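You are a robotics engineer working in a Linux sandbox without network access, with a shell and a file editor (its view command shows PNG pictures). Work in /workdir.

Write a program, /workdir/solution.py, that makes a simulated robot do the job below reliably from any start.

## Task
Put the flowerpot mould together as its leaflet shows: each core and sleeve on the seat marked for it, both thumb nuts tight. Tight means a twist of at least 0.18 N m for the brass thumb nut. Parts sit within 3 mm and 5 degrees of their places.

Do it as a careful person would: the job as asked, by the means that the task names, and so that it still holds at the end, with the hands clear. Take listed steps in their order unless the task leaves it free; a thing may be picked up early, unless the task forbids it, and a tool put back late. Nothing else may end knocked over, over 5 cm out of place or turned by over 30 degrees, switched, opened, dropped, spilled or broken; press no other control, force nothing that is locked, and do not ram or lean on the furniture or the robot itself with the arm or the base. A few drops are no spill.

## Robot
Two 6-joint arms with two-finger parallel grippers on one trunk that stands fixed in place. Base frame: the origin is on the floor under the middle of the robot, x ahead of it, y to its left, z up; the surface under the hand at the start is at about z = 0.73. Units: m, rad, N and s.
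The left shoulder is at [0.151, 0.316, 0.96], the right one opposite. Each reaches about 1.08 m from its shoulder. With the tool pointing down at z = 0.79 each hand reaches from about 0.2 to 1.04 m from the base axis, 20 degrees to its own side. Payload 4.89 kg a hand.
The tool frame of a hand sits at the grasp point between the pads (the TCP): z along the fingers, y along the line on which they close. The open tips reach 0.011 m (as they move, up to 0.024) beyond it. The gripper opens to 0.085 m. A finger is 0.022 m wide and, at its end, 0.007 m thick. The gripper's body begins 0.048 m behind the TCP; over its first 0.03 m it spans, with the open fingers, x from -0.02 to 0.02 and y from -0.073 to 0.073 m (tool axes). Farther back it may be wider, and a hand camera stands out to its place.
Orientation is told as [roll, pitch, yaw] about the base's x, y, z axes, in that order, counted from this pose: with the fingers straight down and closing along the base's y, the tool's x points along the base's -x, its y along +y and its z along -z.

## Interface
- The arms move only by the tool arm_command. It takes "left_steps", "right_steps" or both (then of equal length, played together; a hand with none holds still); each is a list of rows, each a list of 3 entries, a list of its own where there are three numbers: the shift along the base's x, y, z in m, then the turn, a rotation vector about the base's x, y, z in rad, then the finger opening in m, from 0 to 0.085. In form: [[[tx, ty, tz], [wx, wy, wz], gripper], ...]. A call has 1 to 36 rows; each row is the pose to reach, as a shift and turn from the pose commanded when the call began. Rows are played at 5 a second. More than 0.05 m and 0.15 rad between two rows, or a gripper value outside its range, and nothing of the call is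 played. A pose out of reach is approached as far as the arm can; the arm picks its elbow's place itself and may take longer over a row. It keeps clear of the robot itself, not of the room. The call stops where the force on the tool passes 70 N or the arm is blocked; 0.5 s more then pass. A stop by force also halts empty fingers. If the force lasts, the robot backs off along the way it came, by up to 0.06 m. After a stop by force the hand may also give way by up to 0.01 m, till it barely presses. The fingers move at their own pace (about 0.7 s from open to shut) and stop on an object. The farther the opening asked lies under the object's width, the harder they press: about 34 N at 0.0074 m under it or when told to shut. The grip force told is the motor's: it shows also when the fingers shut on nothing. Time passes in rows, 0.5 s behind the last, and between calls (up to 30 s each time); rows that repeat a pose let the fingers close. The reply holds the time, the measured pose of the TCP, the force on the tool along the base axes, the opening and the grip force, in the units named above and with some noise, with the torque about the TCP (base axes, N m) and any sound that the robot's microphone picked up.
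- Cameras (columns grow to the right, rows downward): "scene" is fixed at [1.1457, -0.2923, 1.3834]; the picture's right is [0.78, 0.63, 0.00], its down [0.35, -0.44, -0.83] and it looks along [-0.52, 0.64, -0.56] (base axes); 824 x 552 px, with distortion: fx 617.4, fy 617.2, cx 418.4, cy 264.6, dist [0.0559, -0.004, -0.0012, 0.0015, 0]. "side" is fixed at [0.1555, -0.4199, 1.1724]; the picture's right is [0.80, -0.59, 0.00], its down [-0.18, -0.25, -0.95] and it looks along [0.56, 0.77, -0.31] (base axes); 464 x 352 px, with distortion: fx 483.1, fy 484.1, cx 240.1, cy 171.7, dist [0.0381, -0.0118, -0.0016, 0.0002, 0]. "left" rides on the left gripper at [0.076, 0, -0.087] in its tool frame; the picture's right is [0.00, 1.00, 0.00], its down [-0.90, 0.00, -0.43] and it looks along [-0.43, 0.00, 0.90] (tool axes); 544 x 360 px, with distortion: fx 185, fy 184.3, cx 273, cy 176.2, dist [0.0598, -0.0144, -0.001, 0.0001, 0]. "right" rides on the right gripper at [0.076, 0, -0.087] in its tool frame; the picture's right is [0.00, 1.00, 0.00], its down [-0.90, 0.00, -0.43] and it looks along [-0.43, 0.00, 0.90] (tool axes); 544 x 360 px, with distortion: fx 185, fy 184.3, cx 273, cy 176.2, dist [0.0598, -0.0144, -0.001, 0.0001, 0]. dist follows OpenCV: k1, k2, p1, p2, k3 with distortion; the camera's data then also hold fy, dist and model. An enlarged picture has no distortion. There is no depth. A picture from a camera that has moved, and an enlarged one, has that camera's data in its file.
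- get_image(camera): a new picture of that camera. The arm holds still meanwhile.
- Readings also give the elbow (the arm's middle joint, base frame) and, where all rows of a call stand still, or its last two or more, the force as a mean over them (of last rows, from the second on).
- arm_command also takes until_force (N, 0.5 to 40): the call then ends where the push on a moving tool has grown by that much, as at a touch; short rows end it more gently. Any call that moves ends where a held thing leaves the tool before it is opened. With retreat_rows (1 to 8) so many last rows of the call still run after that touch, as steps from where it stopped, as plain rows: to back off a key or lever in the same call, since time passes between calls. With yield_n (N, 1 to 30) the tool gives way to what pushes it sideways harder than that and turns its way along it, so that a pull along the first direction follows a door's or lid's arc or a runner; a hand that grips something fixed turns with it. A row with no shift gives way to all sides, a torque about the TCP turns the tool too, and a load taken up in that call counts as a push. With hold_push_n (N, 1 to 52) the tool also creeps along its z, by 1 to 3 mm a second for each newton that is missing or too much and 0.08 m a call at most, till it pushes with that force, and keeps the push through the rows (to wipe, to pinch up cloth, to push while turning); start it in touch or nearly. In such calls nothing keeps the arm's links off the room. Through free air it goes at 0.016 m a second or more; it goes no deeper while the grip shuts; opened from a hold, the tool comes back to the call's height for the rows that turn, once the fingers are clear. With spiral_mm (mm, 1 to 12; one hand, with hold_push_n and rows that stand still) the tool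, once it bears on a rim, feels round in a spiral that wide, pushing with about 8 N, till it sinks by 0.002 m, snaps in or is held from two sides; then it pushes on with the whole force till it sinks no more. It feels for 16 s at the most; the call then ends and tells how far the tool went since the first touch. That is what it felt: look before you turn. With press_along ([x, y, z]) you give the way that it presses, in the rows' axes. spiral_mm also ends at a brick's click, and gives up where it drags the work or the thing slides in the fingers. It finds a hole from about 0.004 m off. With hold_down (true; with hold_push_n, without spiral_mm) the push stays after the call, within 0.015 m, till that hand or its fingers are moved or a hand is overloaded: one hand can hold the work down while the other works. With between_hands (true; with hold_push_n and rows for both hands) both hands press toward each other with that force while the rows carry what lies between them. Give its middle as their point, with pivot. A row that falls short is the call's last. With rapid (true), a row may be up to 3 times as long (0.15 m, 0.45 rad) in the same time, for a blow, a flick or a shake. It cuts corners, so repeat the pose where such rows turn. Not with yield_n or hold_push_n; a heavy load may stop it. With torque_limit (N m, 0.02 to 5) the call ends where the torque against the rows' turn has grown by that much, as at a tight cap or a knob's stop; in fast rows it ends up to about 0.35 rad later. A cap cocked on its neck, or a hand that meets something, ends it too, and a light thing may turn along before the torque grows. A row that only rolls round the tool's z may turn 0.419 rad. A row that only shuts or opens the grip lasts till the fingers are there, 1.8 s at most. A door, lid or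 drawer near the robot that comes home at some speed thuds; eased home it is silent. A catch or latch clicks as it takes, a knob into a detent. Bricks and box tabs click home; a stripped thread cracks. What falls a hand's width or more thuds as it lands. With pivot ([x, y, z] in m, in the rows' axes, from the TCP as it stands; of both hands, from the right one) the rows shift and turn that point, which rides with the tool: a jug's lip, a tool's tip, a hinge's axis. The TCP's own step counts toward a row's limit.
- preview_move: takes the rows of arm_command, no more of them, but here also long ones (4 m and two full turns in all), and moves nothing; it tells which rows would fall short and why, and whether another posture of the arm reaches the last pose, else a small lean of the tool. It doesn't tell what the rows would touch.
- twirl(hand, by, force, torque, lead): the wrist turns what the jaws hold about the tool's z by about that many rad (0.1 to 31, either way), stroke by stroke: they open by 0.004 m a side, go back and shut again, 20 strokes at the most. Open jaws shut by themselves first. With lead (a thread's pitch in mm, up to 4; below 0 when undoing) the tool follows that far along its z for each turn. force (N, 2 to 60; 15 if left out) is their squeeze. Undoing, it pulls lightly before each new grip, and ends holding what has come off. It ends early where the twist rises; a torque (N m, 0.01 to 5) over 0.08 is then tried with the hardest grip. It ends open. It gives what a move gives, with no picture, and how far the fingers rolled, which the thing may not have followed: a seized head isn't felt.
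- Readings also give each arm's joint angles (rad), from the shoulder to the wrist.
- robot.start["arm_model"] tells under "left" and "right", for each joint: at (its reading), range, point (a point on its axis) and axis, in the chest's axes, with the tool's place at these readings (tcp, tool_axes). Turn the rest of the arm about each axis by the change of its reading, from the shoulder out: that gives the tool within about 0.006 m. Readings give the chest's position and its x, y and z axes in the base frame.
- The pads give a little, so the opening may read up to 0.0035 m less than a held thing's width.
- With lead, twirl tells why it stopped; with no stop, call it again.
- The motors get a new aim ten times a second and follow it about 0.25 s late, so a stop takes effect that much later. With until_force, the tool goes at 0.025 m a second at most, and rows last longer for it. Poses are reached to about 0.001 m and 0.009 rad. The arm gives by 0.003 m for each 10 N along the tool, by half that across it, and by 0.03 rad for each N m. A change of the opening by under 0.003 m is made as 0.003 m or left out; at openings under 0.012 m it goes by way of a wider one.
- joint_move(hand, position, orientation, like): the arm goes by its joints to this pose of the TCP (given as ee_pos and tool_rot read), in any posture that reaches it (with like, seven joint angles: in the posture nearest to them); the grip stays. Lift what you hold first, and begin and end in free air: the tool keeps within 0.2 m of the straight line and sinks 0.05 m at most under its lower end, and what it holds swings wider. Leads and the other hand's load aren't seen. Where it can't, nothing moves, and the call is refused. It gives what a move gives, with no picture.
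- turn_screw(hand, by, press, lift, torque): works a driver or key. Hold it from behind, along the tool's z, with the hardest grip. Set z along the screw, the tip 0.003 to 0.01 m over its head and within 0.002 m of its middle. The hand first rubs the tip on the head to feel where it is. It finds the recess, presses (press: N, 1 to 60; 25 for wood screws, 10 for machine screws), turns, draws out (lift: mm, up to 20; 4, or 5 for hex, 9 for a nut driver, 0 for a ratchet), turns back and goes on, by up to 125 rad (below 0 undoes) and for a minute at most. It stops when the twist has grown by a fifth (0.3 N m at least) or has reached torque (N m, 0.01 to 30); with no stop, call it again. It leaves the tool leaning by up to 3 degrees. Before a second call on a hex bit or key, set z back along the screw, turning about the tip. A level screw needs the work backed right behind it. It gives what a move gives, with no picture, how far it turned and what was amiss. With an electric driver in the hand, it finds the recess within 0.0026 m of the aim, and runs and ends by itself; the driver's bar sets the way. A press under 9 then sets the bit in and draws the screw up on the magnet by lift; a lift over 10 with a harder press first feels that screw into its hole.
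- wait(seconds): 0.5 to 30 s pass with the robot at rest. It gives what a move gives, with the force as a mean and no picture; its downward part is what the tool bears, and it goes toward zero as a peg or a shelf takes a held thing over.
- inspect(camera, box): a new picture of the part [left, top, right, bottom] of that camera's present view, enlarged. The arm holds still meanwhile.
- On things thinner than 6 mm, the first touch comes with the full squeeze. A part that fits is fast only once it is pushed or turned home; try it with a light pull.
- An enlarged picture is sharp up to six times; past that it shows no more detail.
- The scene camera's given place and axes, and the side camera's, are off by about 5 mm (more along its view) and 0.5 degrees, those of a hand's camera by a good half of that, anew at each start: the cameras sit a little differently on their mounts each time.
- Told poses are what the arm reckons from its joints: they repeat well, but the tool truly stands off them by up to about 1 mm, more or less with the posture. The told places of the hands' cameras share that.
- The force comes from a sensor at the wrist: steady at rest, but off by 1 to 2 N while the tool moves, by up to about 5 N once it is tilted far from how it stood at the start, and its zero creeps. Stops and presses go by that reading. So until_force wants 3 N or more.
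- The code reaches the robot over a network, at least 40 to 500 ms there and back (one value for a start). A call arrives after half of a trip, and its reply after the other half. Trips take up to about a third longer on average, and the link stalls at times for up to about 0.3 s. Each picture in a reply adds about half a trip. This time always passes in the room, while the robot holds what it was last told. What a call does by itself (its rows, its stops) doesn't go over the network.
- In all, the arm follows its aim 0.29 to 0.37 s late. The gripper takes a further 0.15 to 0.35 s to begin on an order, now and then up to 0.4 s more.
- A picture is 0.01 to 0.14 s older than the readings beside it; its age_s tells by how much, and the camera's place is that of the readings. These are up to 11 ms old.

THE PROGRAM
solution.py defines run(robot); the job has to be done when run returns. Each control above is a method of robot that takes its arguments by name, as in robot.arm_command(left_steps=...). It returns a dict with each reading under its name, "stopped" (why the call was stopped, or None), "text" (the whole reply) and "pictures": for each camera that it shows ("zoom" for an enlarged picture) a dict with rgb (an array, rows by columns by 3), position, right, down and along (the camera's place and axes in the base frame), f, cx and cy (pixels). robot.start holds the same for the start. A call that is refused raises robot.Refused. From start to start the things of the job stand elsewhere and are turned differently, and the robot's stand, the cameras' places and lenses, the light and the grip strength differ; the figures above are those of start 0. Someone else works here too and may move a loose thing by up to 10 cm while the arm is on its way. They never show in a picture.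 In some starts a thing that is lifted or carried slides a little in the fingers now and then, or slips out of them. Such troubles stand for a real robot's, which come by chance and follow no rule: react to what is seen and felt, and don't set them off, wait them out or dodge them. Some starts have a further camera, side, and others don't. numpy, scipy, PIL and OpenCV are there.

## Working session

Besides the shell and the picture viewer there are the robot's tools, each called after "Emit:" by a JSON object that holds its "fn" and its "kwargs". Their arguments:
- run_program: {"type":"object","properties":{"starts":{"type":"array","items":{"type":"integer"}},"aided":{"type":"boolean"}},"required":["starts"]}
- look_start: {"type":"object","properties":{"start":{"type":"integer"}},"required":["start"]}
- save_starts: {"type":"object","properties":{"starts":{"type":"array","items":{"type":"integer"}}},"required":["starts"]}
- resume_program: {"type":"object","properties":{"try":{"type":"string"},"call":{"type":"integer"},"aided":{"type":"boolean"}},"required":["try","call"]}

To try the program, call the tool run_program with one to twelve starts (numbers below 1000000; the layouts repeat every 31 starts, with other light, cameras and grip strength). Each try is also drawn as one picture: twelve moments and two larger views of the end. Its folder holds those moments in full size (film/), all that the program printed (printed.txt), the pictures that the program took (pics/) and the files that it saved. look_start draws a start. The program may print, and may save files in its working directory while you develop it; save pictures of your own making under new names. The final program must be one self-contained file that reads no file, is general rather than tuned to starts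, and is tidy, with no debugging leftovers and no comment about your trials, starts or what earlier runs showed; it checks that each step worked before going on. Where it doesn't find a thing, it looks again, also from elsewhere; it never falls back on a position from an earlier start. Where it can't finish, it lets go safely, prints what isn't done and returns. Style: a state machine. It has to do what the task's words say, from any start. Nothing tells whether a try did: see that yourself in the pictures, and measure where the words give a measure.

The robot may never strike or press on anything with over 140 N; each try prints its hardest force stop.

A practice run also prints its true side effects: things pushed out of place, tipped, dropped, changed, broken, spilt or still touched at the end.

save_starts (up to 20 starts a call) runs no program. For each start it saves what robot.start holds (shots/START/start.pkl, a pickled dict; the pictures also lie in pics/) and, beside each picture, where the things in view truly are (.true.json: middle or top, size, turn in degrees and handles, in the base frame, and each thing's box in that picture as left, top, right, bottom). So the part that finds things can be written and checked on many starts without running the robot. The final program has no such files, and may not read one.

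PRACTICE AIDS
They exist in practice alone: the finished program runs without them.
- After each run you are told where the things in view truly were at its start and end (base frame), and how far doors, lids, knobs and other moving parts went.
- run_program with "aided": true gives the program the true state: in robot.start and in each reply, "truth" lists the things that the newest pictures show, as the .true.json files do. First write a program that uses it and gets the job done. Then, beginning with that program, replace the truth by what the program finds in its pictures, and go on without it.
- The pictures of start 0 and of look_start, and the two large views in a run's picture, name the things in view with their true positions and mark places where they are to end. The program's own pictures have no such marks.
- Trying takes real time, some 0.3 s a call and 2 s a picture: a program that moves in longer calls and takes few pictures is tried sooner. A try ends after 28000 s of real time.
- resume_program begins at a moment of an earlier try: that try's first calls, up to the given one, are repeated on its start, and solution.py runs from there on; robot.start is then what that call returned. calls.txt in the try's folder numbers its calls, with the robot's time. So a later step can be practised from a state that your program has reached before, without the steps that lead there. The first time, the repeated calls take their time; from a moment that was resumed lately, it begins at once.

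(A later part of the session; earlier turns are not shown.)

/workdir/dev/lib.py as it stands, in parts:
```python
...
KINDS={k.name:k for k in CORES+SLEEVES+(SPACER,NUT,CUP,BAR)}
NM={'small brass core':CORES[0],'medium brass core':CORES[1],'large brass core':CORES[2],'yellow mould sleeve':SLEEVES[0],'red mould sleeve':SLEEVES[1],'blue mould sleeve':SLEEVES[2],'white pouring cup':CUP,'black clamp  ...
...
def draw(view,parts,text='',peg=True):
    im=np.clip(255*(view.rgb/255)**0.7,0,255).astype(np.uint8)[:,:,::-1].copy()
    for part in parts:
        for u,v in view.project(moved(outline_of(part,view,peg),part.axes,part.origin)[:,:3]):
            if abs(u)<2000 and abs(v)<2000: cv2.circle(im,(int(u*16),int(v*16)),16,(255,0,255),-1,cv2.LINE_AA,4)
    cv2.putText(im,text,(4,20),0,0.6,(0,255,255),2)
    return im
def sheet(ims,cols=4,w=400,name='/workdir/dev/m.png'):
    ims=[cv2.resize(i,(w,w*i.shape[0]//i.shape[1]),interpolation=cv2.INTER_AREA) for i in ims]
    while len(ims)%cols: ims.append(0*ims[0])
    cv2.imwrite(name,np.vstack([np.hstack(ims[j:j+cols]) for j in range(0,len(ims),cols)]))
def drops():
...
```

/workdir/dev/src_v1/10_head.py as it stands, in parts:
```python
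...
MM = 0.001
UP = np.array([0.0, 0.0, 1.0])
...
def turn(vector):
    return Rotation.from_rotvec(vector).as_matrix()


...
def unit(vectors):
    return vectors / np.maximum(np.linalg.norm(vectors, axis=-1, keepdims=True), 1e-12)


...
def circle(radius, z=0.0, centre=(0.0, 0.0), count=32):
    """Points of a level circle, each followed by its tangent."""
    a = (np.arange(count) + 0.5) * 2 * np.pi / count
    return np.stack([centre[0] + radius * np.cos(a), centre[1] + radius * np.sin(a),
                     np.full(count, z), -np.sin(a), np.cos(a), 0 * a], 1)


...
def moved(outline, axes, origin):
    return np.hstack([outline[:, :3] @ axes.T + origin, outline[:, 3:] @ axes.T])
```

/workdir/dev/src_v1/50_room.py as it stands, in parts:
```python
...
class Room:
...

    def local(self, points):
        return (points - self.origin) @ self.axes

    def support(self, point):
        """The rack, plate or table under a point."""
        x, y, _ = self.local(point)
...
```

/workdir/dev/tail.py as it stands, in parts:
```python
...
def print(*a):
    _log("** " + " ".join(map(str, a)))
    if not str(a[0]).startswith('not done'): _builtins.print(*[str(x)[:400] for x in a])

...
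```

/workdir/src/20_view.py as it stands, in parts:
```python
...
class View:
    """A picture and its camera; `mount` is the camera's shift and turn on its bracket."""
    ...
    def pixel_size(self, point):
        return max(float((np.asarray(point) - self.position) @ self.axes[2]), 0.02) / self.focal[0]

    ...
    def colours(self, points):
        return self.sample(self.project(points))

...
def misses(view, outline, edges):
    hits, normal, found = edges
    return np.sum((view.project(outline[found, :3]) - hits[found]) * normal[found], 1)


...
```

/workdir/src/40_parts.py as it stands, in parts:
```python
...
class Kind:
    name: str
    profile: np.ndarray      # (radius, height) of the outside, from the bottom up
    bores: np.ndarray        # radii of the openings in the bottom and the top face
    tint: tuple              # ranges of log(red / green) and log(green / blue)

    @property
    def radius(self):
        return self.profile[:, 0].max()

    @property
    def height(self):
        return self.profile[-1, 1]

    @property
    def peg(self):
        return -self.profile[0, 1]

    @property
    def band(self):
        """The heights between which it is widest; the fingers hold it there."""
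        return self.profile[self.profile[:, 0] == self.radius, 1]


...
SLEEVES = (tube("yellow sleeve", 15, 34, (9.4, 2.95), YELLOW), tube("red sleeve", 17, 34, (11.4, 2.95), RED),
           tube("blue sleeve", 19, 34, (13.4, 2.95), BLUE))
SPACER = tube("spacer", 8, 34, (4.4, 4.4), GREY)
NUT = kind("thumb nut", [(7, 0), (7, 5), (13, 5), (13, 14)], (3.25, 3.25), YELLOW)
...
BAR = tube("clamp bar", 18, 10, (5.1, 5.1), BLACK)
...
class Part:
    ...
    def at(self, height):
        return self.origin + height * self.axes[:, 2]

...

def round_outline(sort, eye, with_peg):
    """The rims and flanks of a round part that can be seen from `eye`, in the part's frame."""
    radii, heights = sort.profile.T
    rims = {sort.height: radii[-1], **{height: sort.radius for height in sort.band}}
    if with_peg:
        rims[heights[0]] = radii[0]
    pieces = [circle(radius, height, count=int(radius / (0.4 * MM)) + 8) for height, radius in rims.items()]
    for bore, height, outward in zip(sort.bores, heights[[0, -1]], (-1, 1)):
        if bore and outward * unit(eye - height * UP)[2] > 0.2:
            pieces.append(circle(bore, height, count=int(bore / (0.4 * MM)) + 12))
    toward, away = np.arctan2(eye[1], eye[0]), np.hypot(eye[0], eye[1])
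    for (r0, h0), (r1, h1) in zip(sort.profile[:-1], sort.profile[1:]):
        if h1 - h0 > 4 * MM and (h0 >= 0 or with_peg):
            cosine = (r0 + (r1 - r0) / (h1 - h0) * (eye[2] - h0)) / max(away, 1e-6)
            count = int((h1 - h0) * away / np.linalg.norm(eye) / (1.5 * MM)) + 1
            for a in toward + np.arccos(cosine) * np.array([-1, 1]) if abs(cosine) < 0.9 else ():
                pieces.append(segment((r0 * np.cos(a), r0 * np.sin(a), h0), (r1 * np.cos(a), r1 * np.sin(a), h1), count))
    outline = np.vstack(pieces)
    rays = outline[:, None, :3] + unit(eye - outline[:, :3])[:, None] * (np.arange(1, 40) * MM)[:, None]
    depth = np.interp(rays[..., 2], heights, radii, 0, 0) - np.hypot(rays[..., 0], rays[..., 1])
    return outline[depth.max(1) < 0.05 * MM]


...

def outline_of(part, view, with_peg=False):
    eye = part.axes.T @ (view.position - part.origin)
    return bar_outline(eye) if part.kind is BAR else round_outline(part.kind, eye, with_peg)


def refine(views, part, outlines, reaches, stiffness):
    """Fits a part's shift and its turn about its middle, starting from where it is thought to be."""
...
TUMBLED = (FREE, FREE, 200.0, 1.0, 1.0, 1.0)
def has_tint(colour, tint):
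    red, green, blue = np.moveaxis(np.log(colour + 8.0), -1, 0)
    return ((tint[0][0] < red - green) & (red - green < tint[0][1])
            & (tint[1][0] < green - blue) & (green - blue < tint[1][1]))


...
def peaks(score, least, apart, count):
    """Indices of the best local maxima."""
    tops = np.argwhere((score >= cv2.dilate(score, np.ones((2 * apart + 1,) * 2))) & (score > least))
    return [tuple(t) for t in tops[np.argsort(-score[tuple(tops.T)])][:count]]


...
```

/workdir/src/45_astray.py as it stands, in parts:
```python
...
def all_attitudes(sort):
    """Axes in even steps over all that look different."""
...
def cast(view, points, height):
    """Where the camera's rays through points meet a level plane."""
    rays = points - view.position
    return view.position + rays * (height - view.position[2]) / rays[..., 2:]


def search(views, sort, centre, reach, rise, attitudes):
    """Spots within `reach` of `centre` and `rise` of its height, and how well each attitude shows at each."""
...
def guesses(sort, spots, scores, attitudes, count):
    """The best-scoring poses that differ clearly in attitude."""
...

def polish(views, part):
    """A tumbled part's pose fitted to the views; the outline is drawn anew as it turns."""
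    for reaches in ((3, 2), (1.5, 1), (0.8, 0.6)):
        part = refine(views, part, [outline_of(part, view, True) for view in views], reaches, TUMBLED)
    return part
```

View /workdir/dev/m.png

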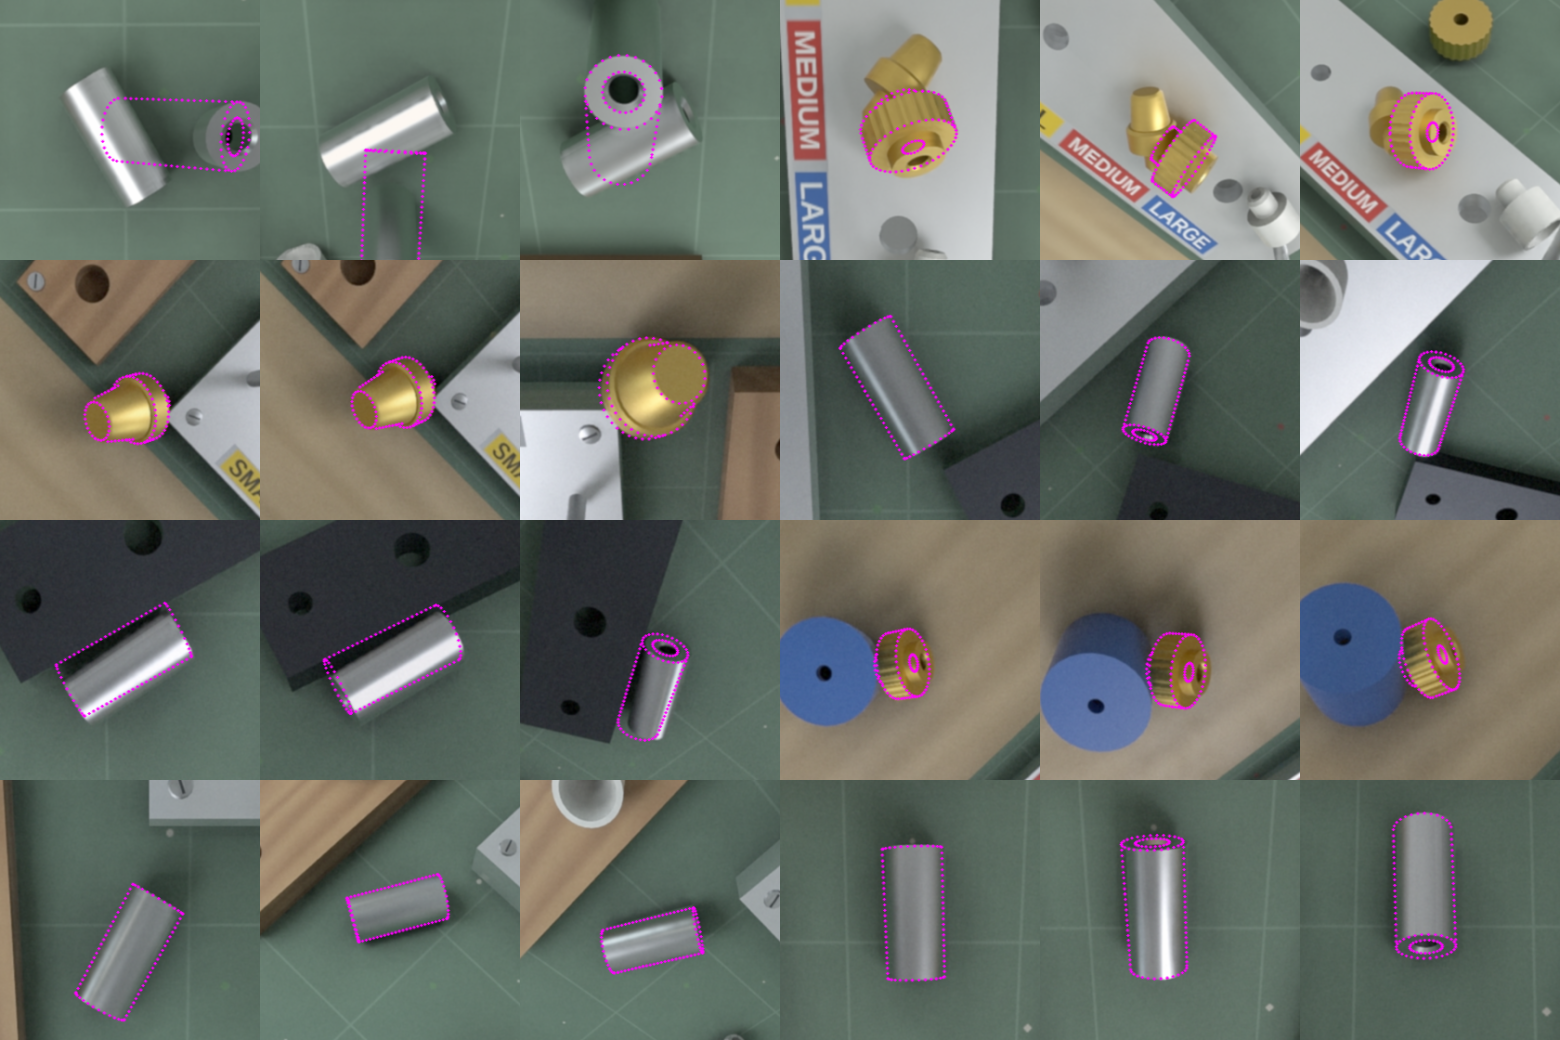

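```bash
cd /workdir && python3 - <<'E'
p='src/40_parts.py'; s=open(p).read()
old=s[s.index('def round_outline'):s.index('    toward, away = np.arctan2(eye[1]')]
new='''def bore_outlines(sort, eye):
    """The rims of the openings that face `eye`."""
    return [circle(bore, height, count=int(bore / (0.4 * MM)) + 12)
            for bore, height, outward in zip(sort.bores, (-sort.peg, sort.height), (-1, 1))
            if bore and outward * unit(eye - height * UP)[2] > 0.2]


def round_outline(sort, eye, with_peg):
    """The rims and flanks of a round part that can be seen from `eye`, in the part's frame."""
    radii, heights = sort.profile.T
    rims = {sort.height: radii[-1], **{height: sort.radius for height in sort.band}}
    if with_peg:
        rims[heights[0]] = radii[0]
    pieces = [circle(radius, height, count=int(radius / (0.4 * MM)) + 8) for height, radius in rims.items()]
    pieces += bore_outlines(sort, eye)
'''
s=s.replace(old,new)
s=s.replace('''def outline_of(part, view, with_peg=False):
    eye = part.axes.T @ (view.position - part.origin)
''','''def outline_of(part, view, with_peg=False):
    eye = part.local(view.position)
''')
s=s.replace('''    @property
    def middle(self):''','''    def local(self, points):
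        return (points - self.origin) @ self.axes

    @property
    def middle(self):''')
open(p,'w').write(s)
p='src/45_astray.py'; s=open(p).read()
i=s.index('def polish(')
s=s[:i]+'''def polish(views, part, stages=((3, 2), (1.5, 1), (0.8, 0.6))):
    """A tumbled part's pose fitted to the views; its outline is drawn anew at each stage."""
    for reaches in stages:
        part = refine(views, part, [outline_of(part, view, True) for view in views], reaches, TUMBLED)
    return part


def best_of(parts):
    return max(parts, key=lambda part: part.support)


def bore_support(views, part):
    """The share of the rims of a part's openings that lies on an edge."""
    on_edge = [np.zeros(1, bool)]
    for view in views:
        for rim in bore_outlines(part.kind, part.local(view.position)):
            rim = moved(rim, part.axes, part.origin)
            edges = view.edges(rim, 1.5 * MM)
            edges[2][edges[2]] = np.abs(misses(view, rim, edges)) * view.pixel_size(part.origin) < 0.5 * MM
            on_edge.append(edges[2])
    return np.concatenate(on_edge).mean()


def colour_share(view, part):
    """The share of a part's picture that has its colour."""
    sort = part.kind
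    heights = np.linspace(-sort.peg, sort.height, 12)[1:-1]
    inner = np.vstack([circle(0.5 * np.interp(h, *sort.profile.T[::-1]), h, count=8) for h in heights])
    return has_tint(view.colours(moved(inner, part.axes, part.origin)[:, :3]), sort.tint).mean()


def spot(view, sort, centre, reach, is_free):
    """What might be a tumbled part in one view, the likeliest first; its height is only a guess."""
    attitudes = all_attitudes(sort)
    spots, scores = search([view], sort, centre, reach, 0.0, attitudes)
    tint = has_tint(view.colours(spots[:, :, 0]), sort.tint).astype(np.float32)
    score = (scores.max(0)[..., 0] + 0.3 * cv2.blur(tint, (9, 9))) * is_free(spots[:, :, 0])
    found = []
    for i, j in peaks(score, 0.4, 5, 5):
        near = np.s_[max(i - 4, 0):i + 5, max(j - 4, 0):j + 5]
        found.append(best_of([polish([view], guess)
                              for guess in guesses(sort, spots[near], scores[(slice(None), *near)], attitudes, 8)]))
    return found


def measure(views, sort, centre, is_free):
    """The pose of a tumbled part near `centre` as several views have it."""
    attitudes = all_attitudes(sort)
    spots, scores = search(views, sort, centre, 0.016, 0.03, attitudes)
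    part = best_of([polish(views, guess) for guess in guesses(sort, spots, scores * is_free(spots), attitudes, 8)])
    nudges = np.vstack([np.eye(3), -np.eye(3)]) * 1.2 * MM
    for _ in range(2):
        part = best_of([part] + [polish(views, replace(part, origin=part.origin + nudge), [(0.8, 0.6, 0.6)])
                                 for nudge in nudges])
    if sort is NUT or sort in SLEEVES:
        twin = Part(sort, part.at(sort.band.sum()), part.axes @ turn([0.0, np.pi, 0.0]))
        part = max(part, polish(views, twin, [(0.8, 0.6)]), key=lambda each: bore_support(views, each))
    return part
'''
open(p,'w').write(s)
E
cat > dev/t7.py <<'E'
from lib import *
D=drops()
def axis_err(part,t): return np.degrees(part.tilt)-t['tilt'] if part.kind is not SPACER else min(abs(np.degrees(part.tilt)-t['tilt']),abs(180-np.degrees(part.tilt)-t['tilt']))
def free_of(it):
    c=np.array(it['truth']['centre'])
    oth=[(np.array(t['centre']),NM[t['name']]) for t in it['things']+it['things2'] if t['name'] in NM and NM[t['name']] is not BAR and np.linalg.norm(np.array(t['centre'])-c)>0.012]
    return lambda p: np.all([np.linalg.norm((p-o)[...,:2],axis=-1)>k.radius+0.004 for o,k in oth]+[p[...,2]>0.733],0)
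if __name__=='__main__':
  res=[]; ims=[]
  for i,it in enumerate(D):
    if sys.argv[1:] and str(i) not in sys.argv[1:]: continue
    sort=KINDS[it['kind']]; t=it['truth']; c=np.array(t['centre'])
    if sort is BAR or (t['tilt']==0 and not sys.argv[1:] and sort is not NUT): continue
    views=[View(p,it['mount']) for p,_ in it['views'][2:5]]
    p=measure(views,sort,np.r_[it['views'][1][1][:2],0.755],free_of(it))
    e=(p.middle-c)*1000; ok=np.abs(e).max()<2.5 and abs(axis_err(p,t))<3
    x=''
    if sort is NUT or sort in SLEEVES:
        twin=polish(views,Part(sort, p.at(sort.band.sum()), p.axes @ turn([0.0, np.pi, 0.0])),[(0.8,0.6)]); x=f'b{bore_support(views,p):.2f}/{bore_support(views,twin):.2f}'
    print(f"{i} {it['kind'][:7]} {t['tilt']} s{p.support:.2f} c{np.mean([colour_share(v,p) for v in views]):.1f} {x}",'' if ok else f'BAD {e} {axis_err(p,t):.1f}',end=' | ' if len(res)%3<2 else '\n')
    res.append((i,p.origin,p.axes))
    if not ok or p.support<0.6: ims+=[draw(v,[p],str(i))[40:320,132:412] for v in views]
  pickle.dump(res,open('t7.pkl','wb'))
  if ims: sheet(ims[:24],6,260)
E
cat > dev/t8.py <<'E'
from t7 import *
n=0
for i,it in enumerate(D):
    if sys.argv[1:] and str(i) not in sys.argv[1:]: continue
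    sort=KINDS[it['kind']]; t=it['truth']; c=np.array(t['centre'])
    if sort is BAR: continue
    pic,tile=it['views'][0]; v=View(pic,it['mount']); t0=time.time()
    F=spot(v,sort,np.r_[tile[:2],0.746],0.07,free_of(it))
    good=[p for p in F if np.linalg.norm(cast(v,p.middle,c[2])-c)<0.009]; bad=[p for p in F if p not in good]
    f=lambda p:f'{p.support:.2f}/{colour_share(v,p):.1f}'
    print(f"{i} {it['kind'][:7]} {t['tilt']}",f(best_of(good)) if good else 'MISS','x',' '.join(f(p) for p in sorted(bad,key=lambda p:-p.support)[:2]),end=' | ' if n%3<2 else '\n'); n+=1
print(time.time()-t0)
E
cd dev && (python3 t7.py > t7.out &  python3 t8.py > t8.out; wait); cat t7.out; echo; echo; cat t8.out
```

```text
0 large c 106 s0.95 c1.0   | 1 medium  107 s0.74 c1.0   | 2 small c 101 s0.94 c1.0  
3 pouring 90 s0.85 c1.0   | 4 pouring 90 s0.72 c1.0   | 6 spacer 90 s0.71 c1.0  
7 thumb n 0 s0.76 c1.0 b0.93/0.18  | 8 thumb n 118 s0.63 c1.0 b0.48/0.29  | 10 red sle 90 s0.79 c1.0 b0.98/0.00 
11 blue sl 90 s0.98 c1.0 b0.94/0.05  | 13 large c 48 s0.69 c1.0   | 14 medium  107 s0.96 c1.0  
17 pouring 90 s0.67 c1.0   | 18 spacer 90 s0.71 c1.0   | 19 spacer 90 s0.56 c1.0  
20 thumb n 0 s0.86 c1.0 b0.98/0.16  | 21 thumb n 119 s0.53 c1.0 b0.44/0.39  | 22 yellow  90 s0.91 c1.0 b0.00/0.00 
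24 blue sl 90 s0.75 c1.0 b0.76/0.19  | 26 large c 180 s0.87 c0.9   | 28 small c 107 s0.67 c0.9  
29 pouring 90 s0.90 c1.0   | 32 spacer 90 s0.74 c1.0   | 33 thumb n 0 s0.75 c1.0 b0.98/0.34 
35 red sle 180 s0.90 c1.0 b0.99/0.29  | 36 blue sl 90 s0.84 c1.0 b0.52/0.10  | 38 large c 106 s0.77 c1.0  
39 medium  106 s0.90 c0.9   | 40 small c 107 s0.82 c1.0   | 42 pouring 64 s0.96 c1.0  
43 spacer 90 s0.87 c1.0   | 44 spacer 90 s0.88 c1.0   | 45 thumb n 0 s0.78 c1.0 b0.98/0.18 
46 thumb n 25 s0.88 c1.0 b0.98/0.43  | 48 red sle 90 s0.93 c1.0 b0.92/0.20  | 49 blue sl 90 s0.97 c1.0 b0.89/0.25 
50 large c 106 s0.83 c1.0   | 52 small c 107 s0.79 c1.0   | 53 pouring 90 s0.79 c1.0  
54 pouring 90 s0.86 c1.0   | 55 spacer 90 s0.80 c1.0   | 56 thumb n 0 s0.84 c1.0 b0.98/0.16 
57 thumb n 0 s0.90 c1.0 b0.98/0.13  | 58 yellow  90 s0.98 c1.0 b0.98/0.22  | 59 large c 106 s0.81 c1.0  
60 medium  107 s0.76 c1.0   | 63 pouring 90 s0.88 c1.0   | 64 spacer 90 s0.78 c1.0  
65 spacer 90 s0.90 c1.0   | 66 thumb n 137 s0.57 c0.9 b0.62/0.23  | 67 thumb n 180 s0.47 c1.0 b0.66/0.31 
69 blue sl 90 s0.81 c1.0 b0.97/0.00  | 71 medium  106 s0.80 c1.0   | 73 pouring 90 s0.89 c1.0  
74 pouring 90 s0.85 c1.0   | 75 spacer 90 s0.79 c1.0   | 76 spacer 90 s0.89 c1.0  
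77 thumb n 0 s0.86 c1.0 b0.98/0.11  | 78 yellow  90 s0.93 c1.0 b0.92/0.10  | 83 small c 99 s0.80 c1.0  
84 pouring 90 s0.89 c1.0   | 85 pouring 90 s0.86 c1.0   | 88 blue sl 90 s0.98 c1.0 b0.98/0.03 


0 large c 106 0.86/1.0 x 0.55/0.0 0.52/0.1 | 1 medium  107 0.55/1.0 x 0.49/0.0 0.38/0.0 | 2 small c 101 0.49/1.0 x 0.65/0.0 0.59/0.0
3 pouring 90 0.99/1.0 x 0.96/1.0 0.66/0.6 | 4 pouring 90 0.77/1.0 x 0.50/1.0 0.49/0.9 | 5 spacer 0 0.95/1.0 x 0.70/1.0 0.55/1.0
6 spacer 90 0.52/0.7 x 0.85/0.8 0.72/1.0 | 7 thumb n 0 0.99/1.0 x 0.46/0.0 0.41/0.0 | 8 thumb n 118 0.75/1.0 x 0.84/0.0 0.83/0.0
9 yellow  0 0.99/1.0 x 0.26/0.0 | 10 red sle 90 0.99/1.0 x 0.75/0.0 0.55/0.0 | 11 blue sl 90 0.97/1.0 x 0.48/0.0 0.47/0.0
13 large c 48 0.82/1.0 x 0.60/0.7 0.54/0.0 | 14 medium  107 MISS x 0.59/0.7 0.45/0.0 | 15 small c 0 0.98/1.0 x 0.67/0.6 0.66/0.6
16 pouring 0 0.94/1.0 x 0.36/1.0 0.28/1.0 | 17 pouring 90 0.92/1.0 x 0.52/1.0 0.51/1.0 | 18 spacer 90 0.71/1.0 x 0.62/1.0 0.56/1.0
19 spacer 90 0.62/1.0 x 0.79/1.0 0.66/0.1 | 20 thumb n 0 0.94/1.0 x 0.78/0.0 0.61/0.0 | 21 thumb n 119 0.71/1.0 x 0.67/0.7 0.64/0.8
22 yellow  90 0.99/1.0 x 0.47/0.6 0.37/0.6 | 23 red sle 0 0.88/1.0 x 0.65/0.0 0.60/0.0 | 24 blue sl 90 0.74/1.0 x 
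26 large c 180 0.87/1.0 x 0.53/0.0 0.50/0.8 | 27 medium  0 1.00/1.0 x 0.53/0.0 0.41/0.0 | 28 small c 107 0.93/1.0 x 0.63/0.0 0.58/0.6
29 pouring 90 0.89/1.0 x 0.55/1.0 0.55/1.0 | 30 pouring 0 0.99/1.0 x 0.60/0.8 0.43/1.0 | 31 spacer 0 0.86/1.0 x 0.53/1.0 0.45/1.0
32 spacer 90 0.83/1.0 x 0.66/0.9 0.61/1.0 | 33 thumb n 0 1.00/1.0 x 0.58/0.0 0.55/0.0 | 34 yellow  0 0.99/1.0 x 0.48/0.0 0.38/0.5
35 red sle 180 0.70/1.0 x 0.66/0.0 0.60/0.0 | 36 blue sl 90 0.98/1.0 x 0.77/0.0 | 38 large c 106 0.89/1.0 x 0.55/0.0 0.41/0.0
39 medium  106 0.96/1.0 x 0.49/0.0 0.40/0.0 | 40 small c 107 0.80/0.9 x 0.58/0.4 0.52/0.6 | 41 pouring 0 1.00/1.0 x 0.68/0.7 0.43/0.8
42 pouring 64 0.84/1.0 x 0.56/0.9 0.54/1.0 | 43 spacer 90 0.84/1.0 x 0.67/1.0 0.51/1.0 | 44 spacer 90 0.66/1.0 x 0.72/1.0 0.61/1.0
45 thumb n 0 1.00/1.0 x 0.70/0.8 0.67/0.0 | 46 thumb n 25 0.94/1.0 x 0.67/0.0 0.67/0.0 | 47 yellow  0 1.00/1.0 x 0.72/0.0 0.62/0.0
48 red sle 90 0.89/1.0 x 0.66/0.0 0.64/0.0 | 49 blue sl 90 0.99/1.0 x 0.72/0.0 0.68/0.0 | 50 large c 106 0.58/0.8 x 0.40/0.0 0.38/0.0
51 medium  0 0.76/1.0 x 0.58/0.0 0.53/0.7 | 52 small c 107 0.51/1.0 x 0.57/0.0 0.45/0.0 | 53 pouring 90 0.97/1.0 x 0.48/1.0 0.47/1.0
54 pouring 90 0.88/1.0 x 0.47/1.0 0.47/1.0 | 55 spacer 90 0.82/1.0 x 0.80/1.0 0.76/1.0 | 56 thumb n 0 1.00/1.0 x 0.70/0.7 0.67/0.0
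57 thumb n 0 0.97/1.0 x 0.56/0.9 0.49/0.0 | 58 yellow  90 0.82/1.0 x 0.71/0.0 | 59 large c 106 0.90/1.0 x 0.34/0.0 0.32/0.0
60 medium  107 0.80/0.9 x 0.54/0.5 0.39/0.0 | 61 small c 0 1.00/1.0 x 0.53/0.0 0.52/0.0 | 62 pouring 0 1.00/1.0 x 0.56/0.3 0.41/1.0
63 pouring 90 0.76/1.0 x 0.50/0.8 0.43/1.0 | 64 spacer 90 0.82/1.0 x 0.64/1.0 0.51/0.8 | 65 spacer 90 0.84/1.0 x 0.68/1.0 0.67/1.0
66 thumb n 137 0.76/1.0 x 0.65/0.0 0.59/0.0 | 67 thumb n 180 0.72/1.0 x 0.61/0.0 0.54/0.5 | 68 yellow  0 0.96/1.0 x 0.61/0.0 0.55/0.0
69 blue sl 90 0.88/1.0 x  | 70 large c 0 0.78/1.0 x 0.36/0.0 | 71 medium  106 0.85/1.0 x 0.59/0.8 0.48/0.0
72 small c 0 0.95/1.0 x 0.51/0.0 0.49/0.1 | 73 pouring 90 0.89/1.0 x 0.47/0.7 0.45/1.0 | 74 pouring 90 0.94/1.0 x 0.52/0.7 0.49/1.0
75 spacer 90 0.90/1.0 x 0.71/1.0 0.60/1.0 | 76 spacer 90 0.58/1.0 x 0.62/0.9 0.36/1.0 | 77 thumb n 0 0.96/1.0 x 0.76/0.0 0.68/0.0
78 yellow  90 0.96/1.0 x 0.48/0.0 0.45/0.0 | 79 red sle 0 1.00/1.0 x 0.75/0.0 0.58/0.0 | 80 blue sl 0 0.92/1.0 x 
82 large c 0 0.86/1.0 x 0.62/0.6 0.50/0.8 | 83 small c 99 0.85/1.0 x 0.51/0.0 0.47/0.0 | 84 pouring 90 1.00/1.0 x 0.66/0.1 0.62/0.2
85 pouring 90 0.89/1.0 x 0.47/0.0 0.26/0.0 | 86 spacer 0 1.00/1.0 x 0.53/1.0 0.45/1.0 | 87 spacer 0 1.00/1.0 x 0.70/0.6 0.67/1.0
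88 blue sl 90 0.91/1.0 x 0.34/0.0 0.33/0.0 | 1.2147328853607178
```

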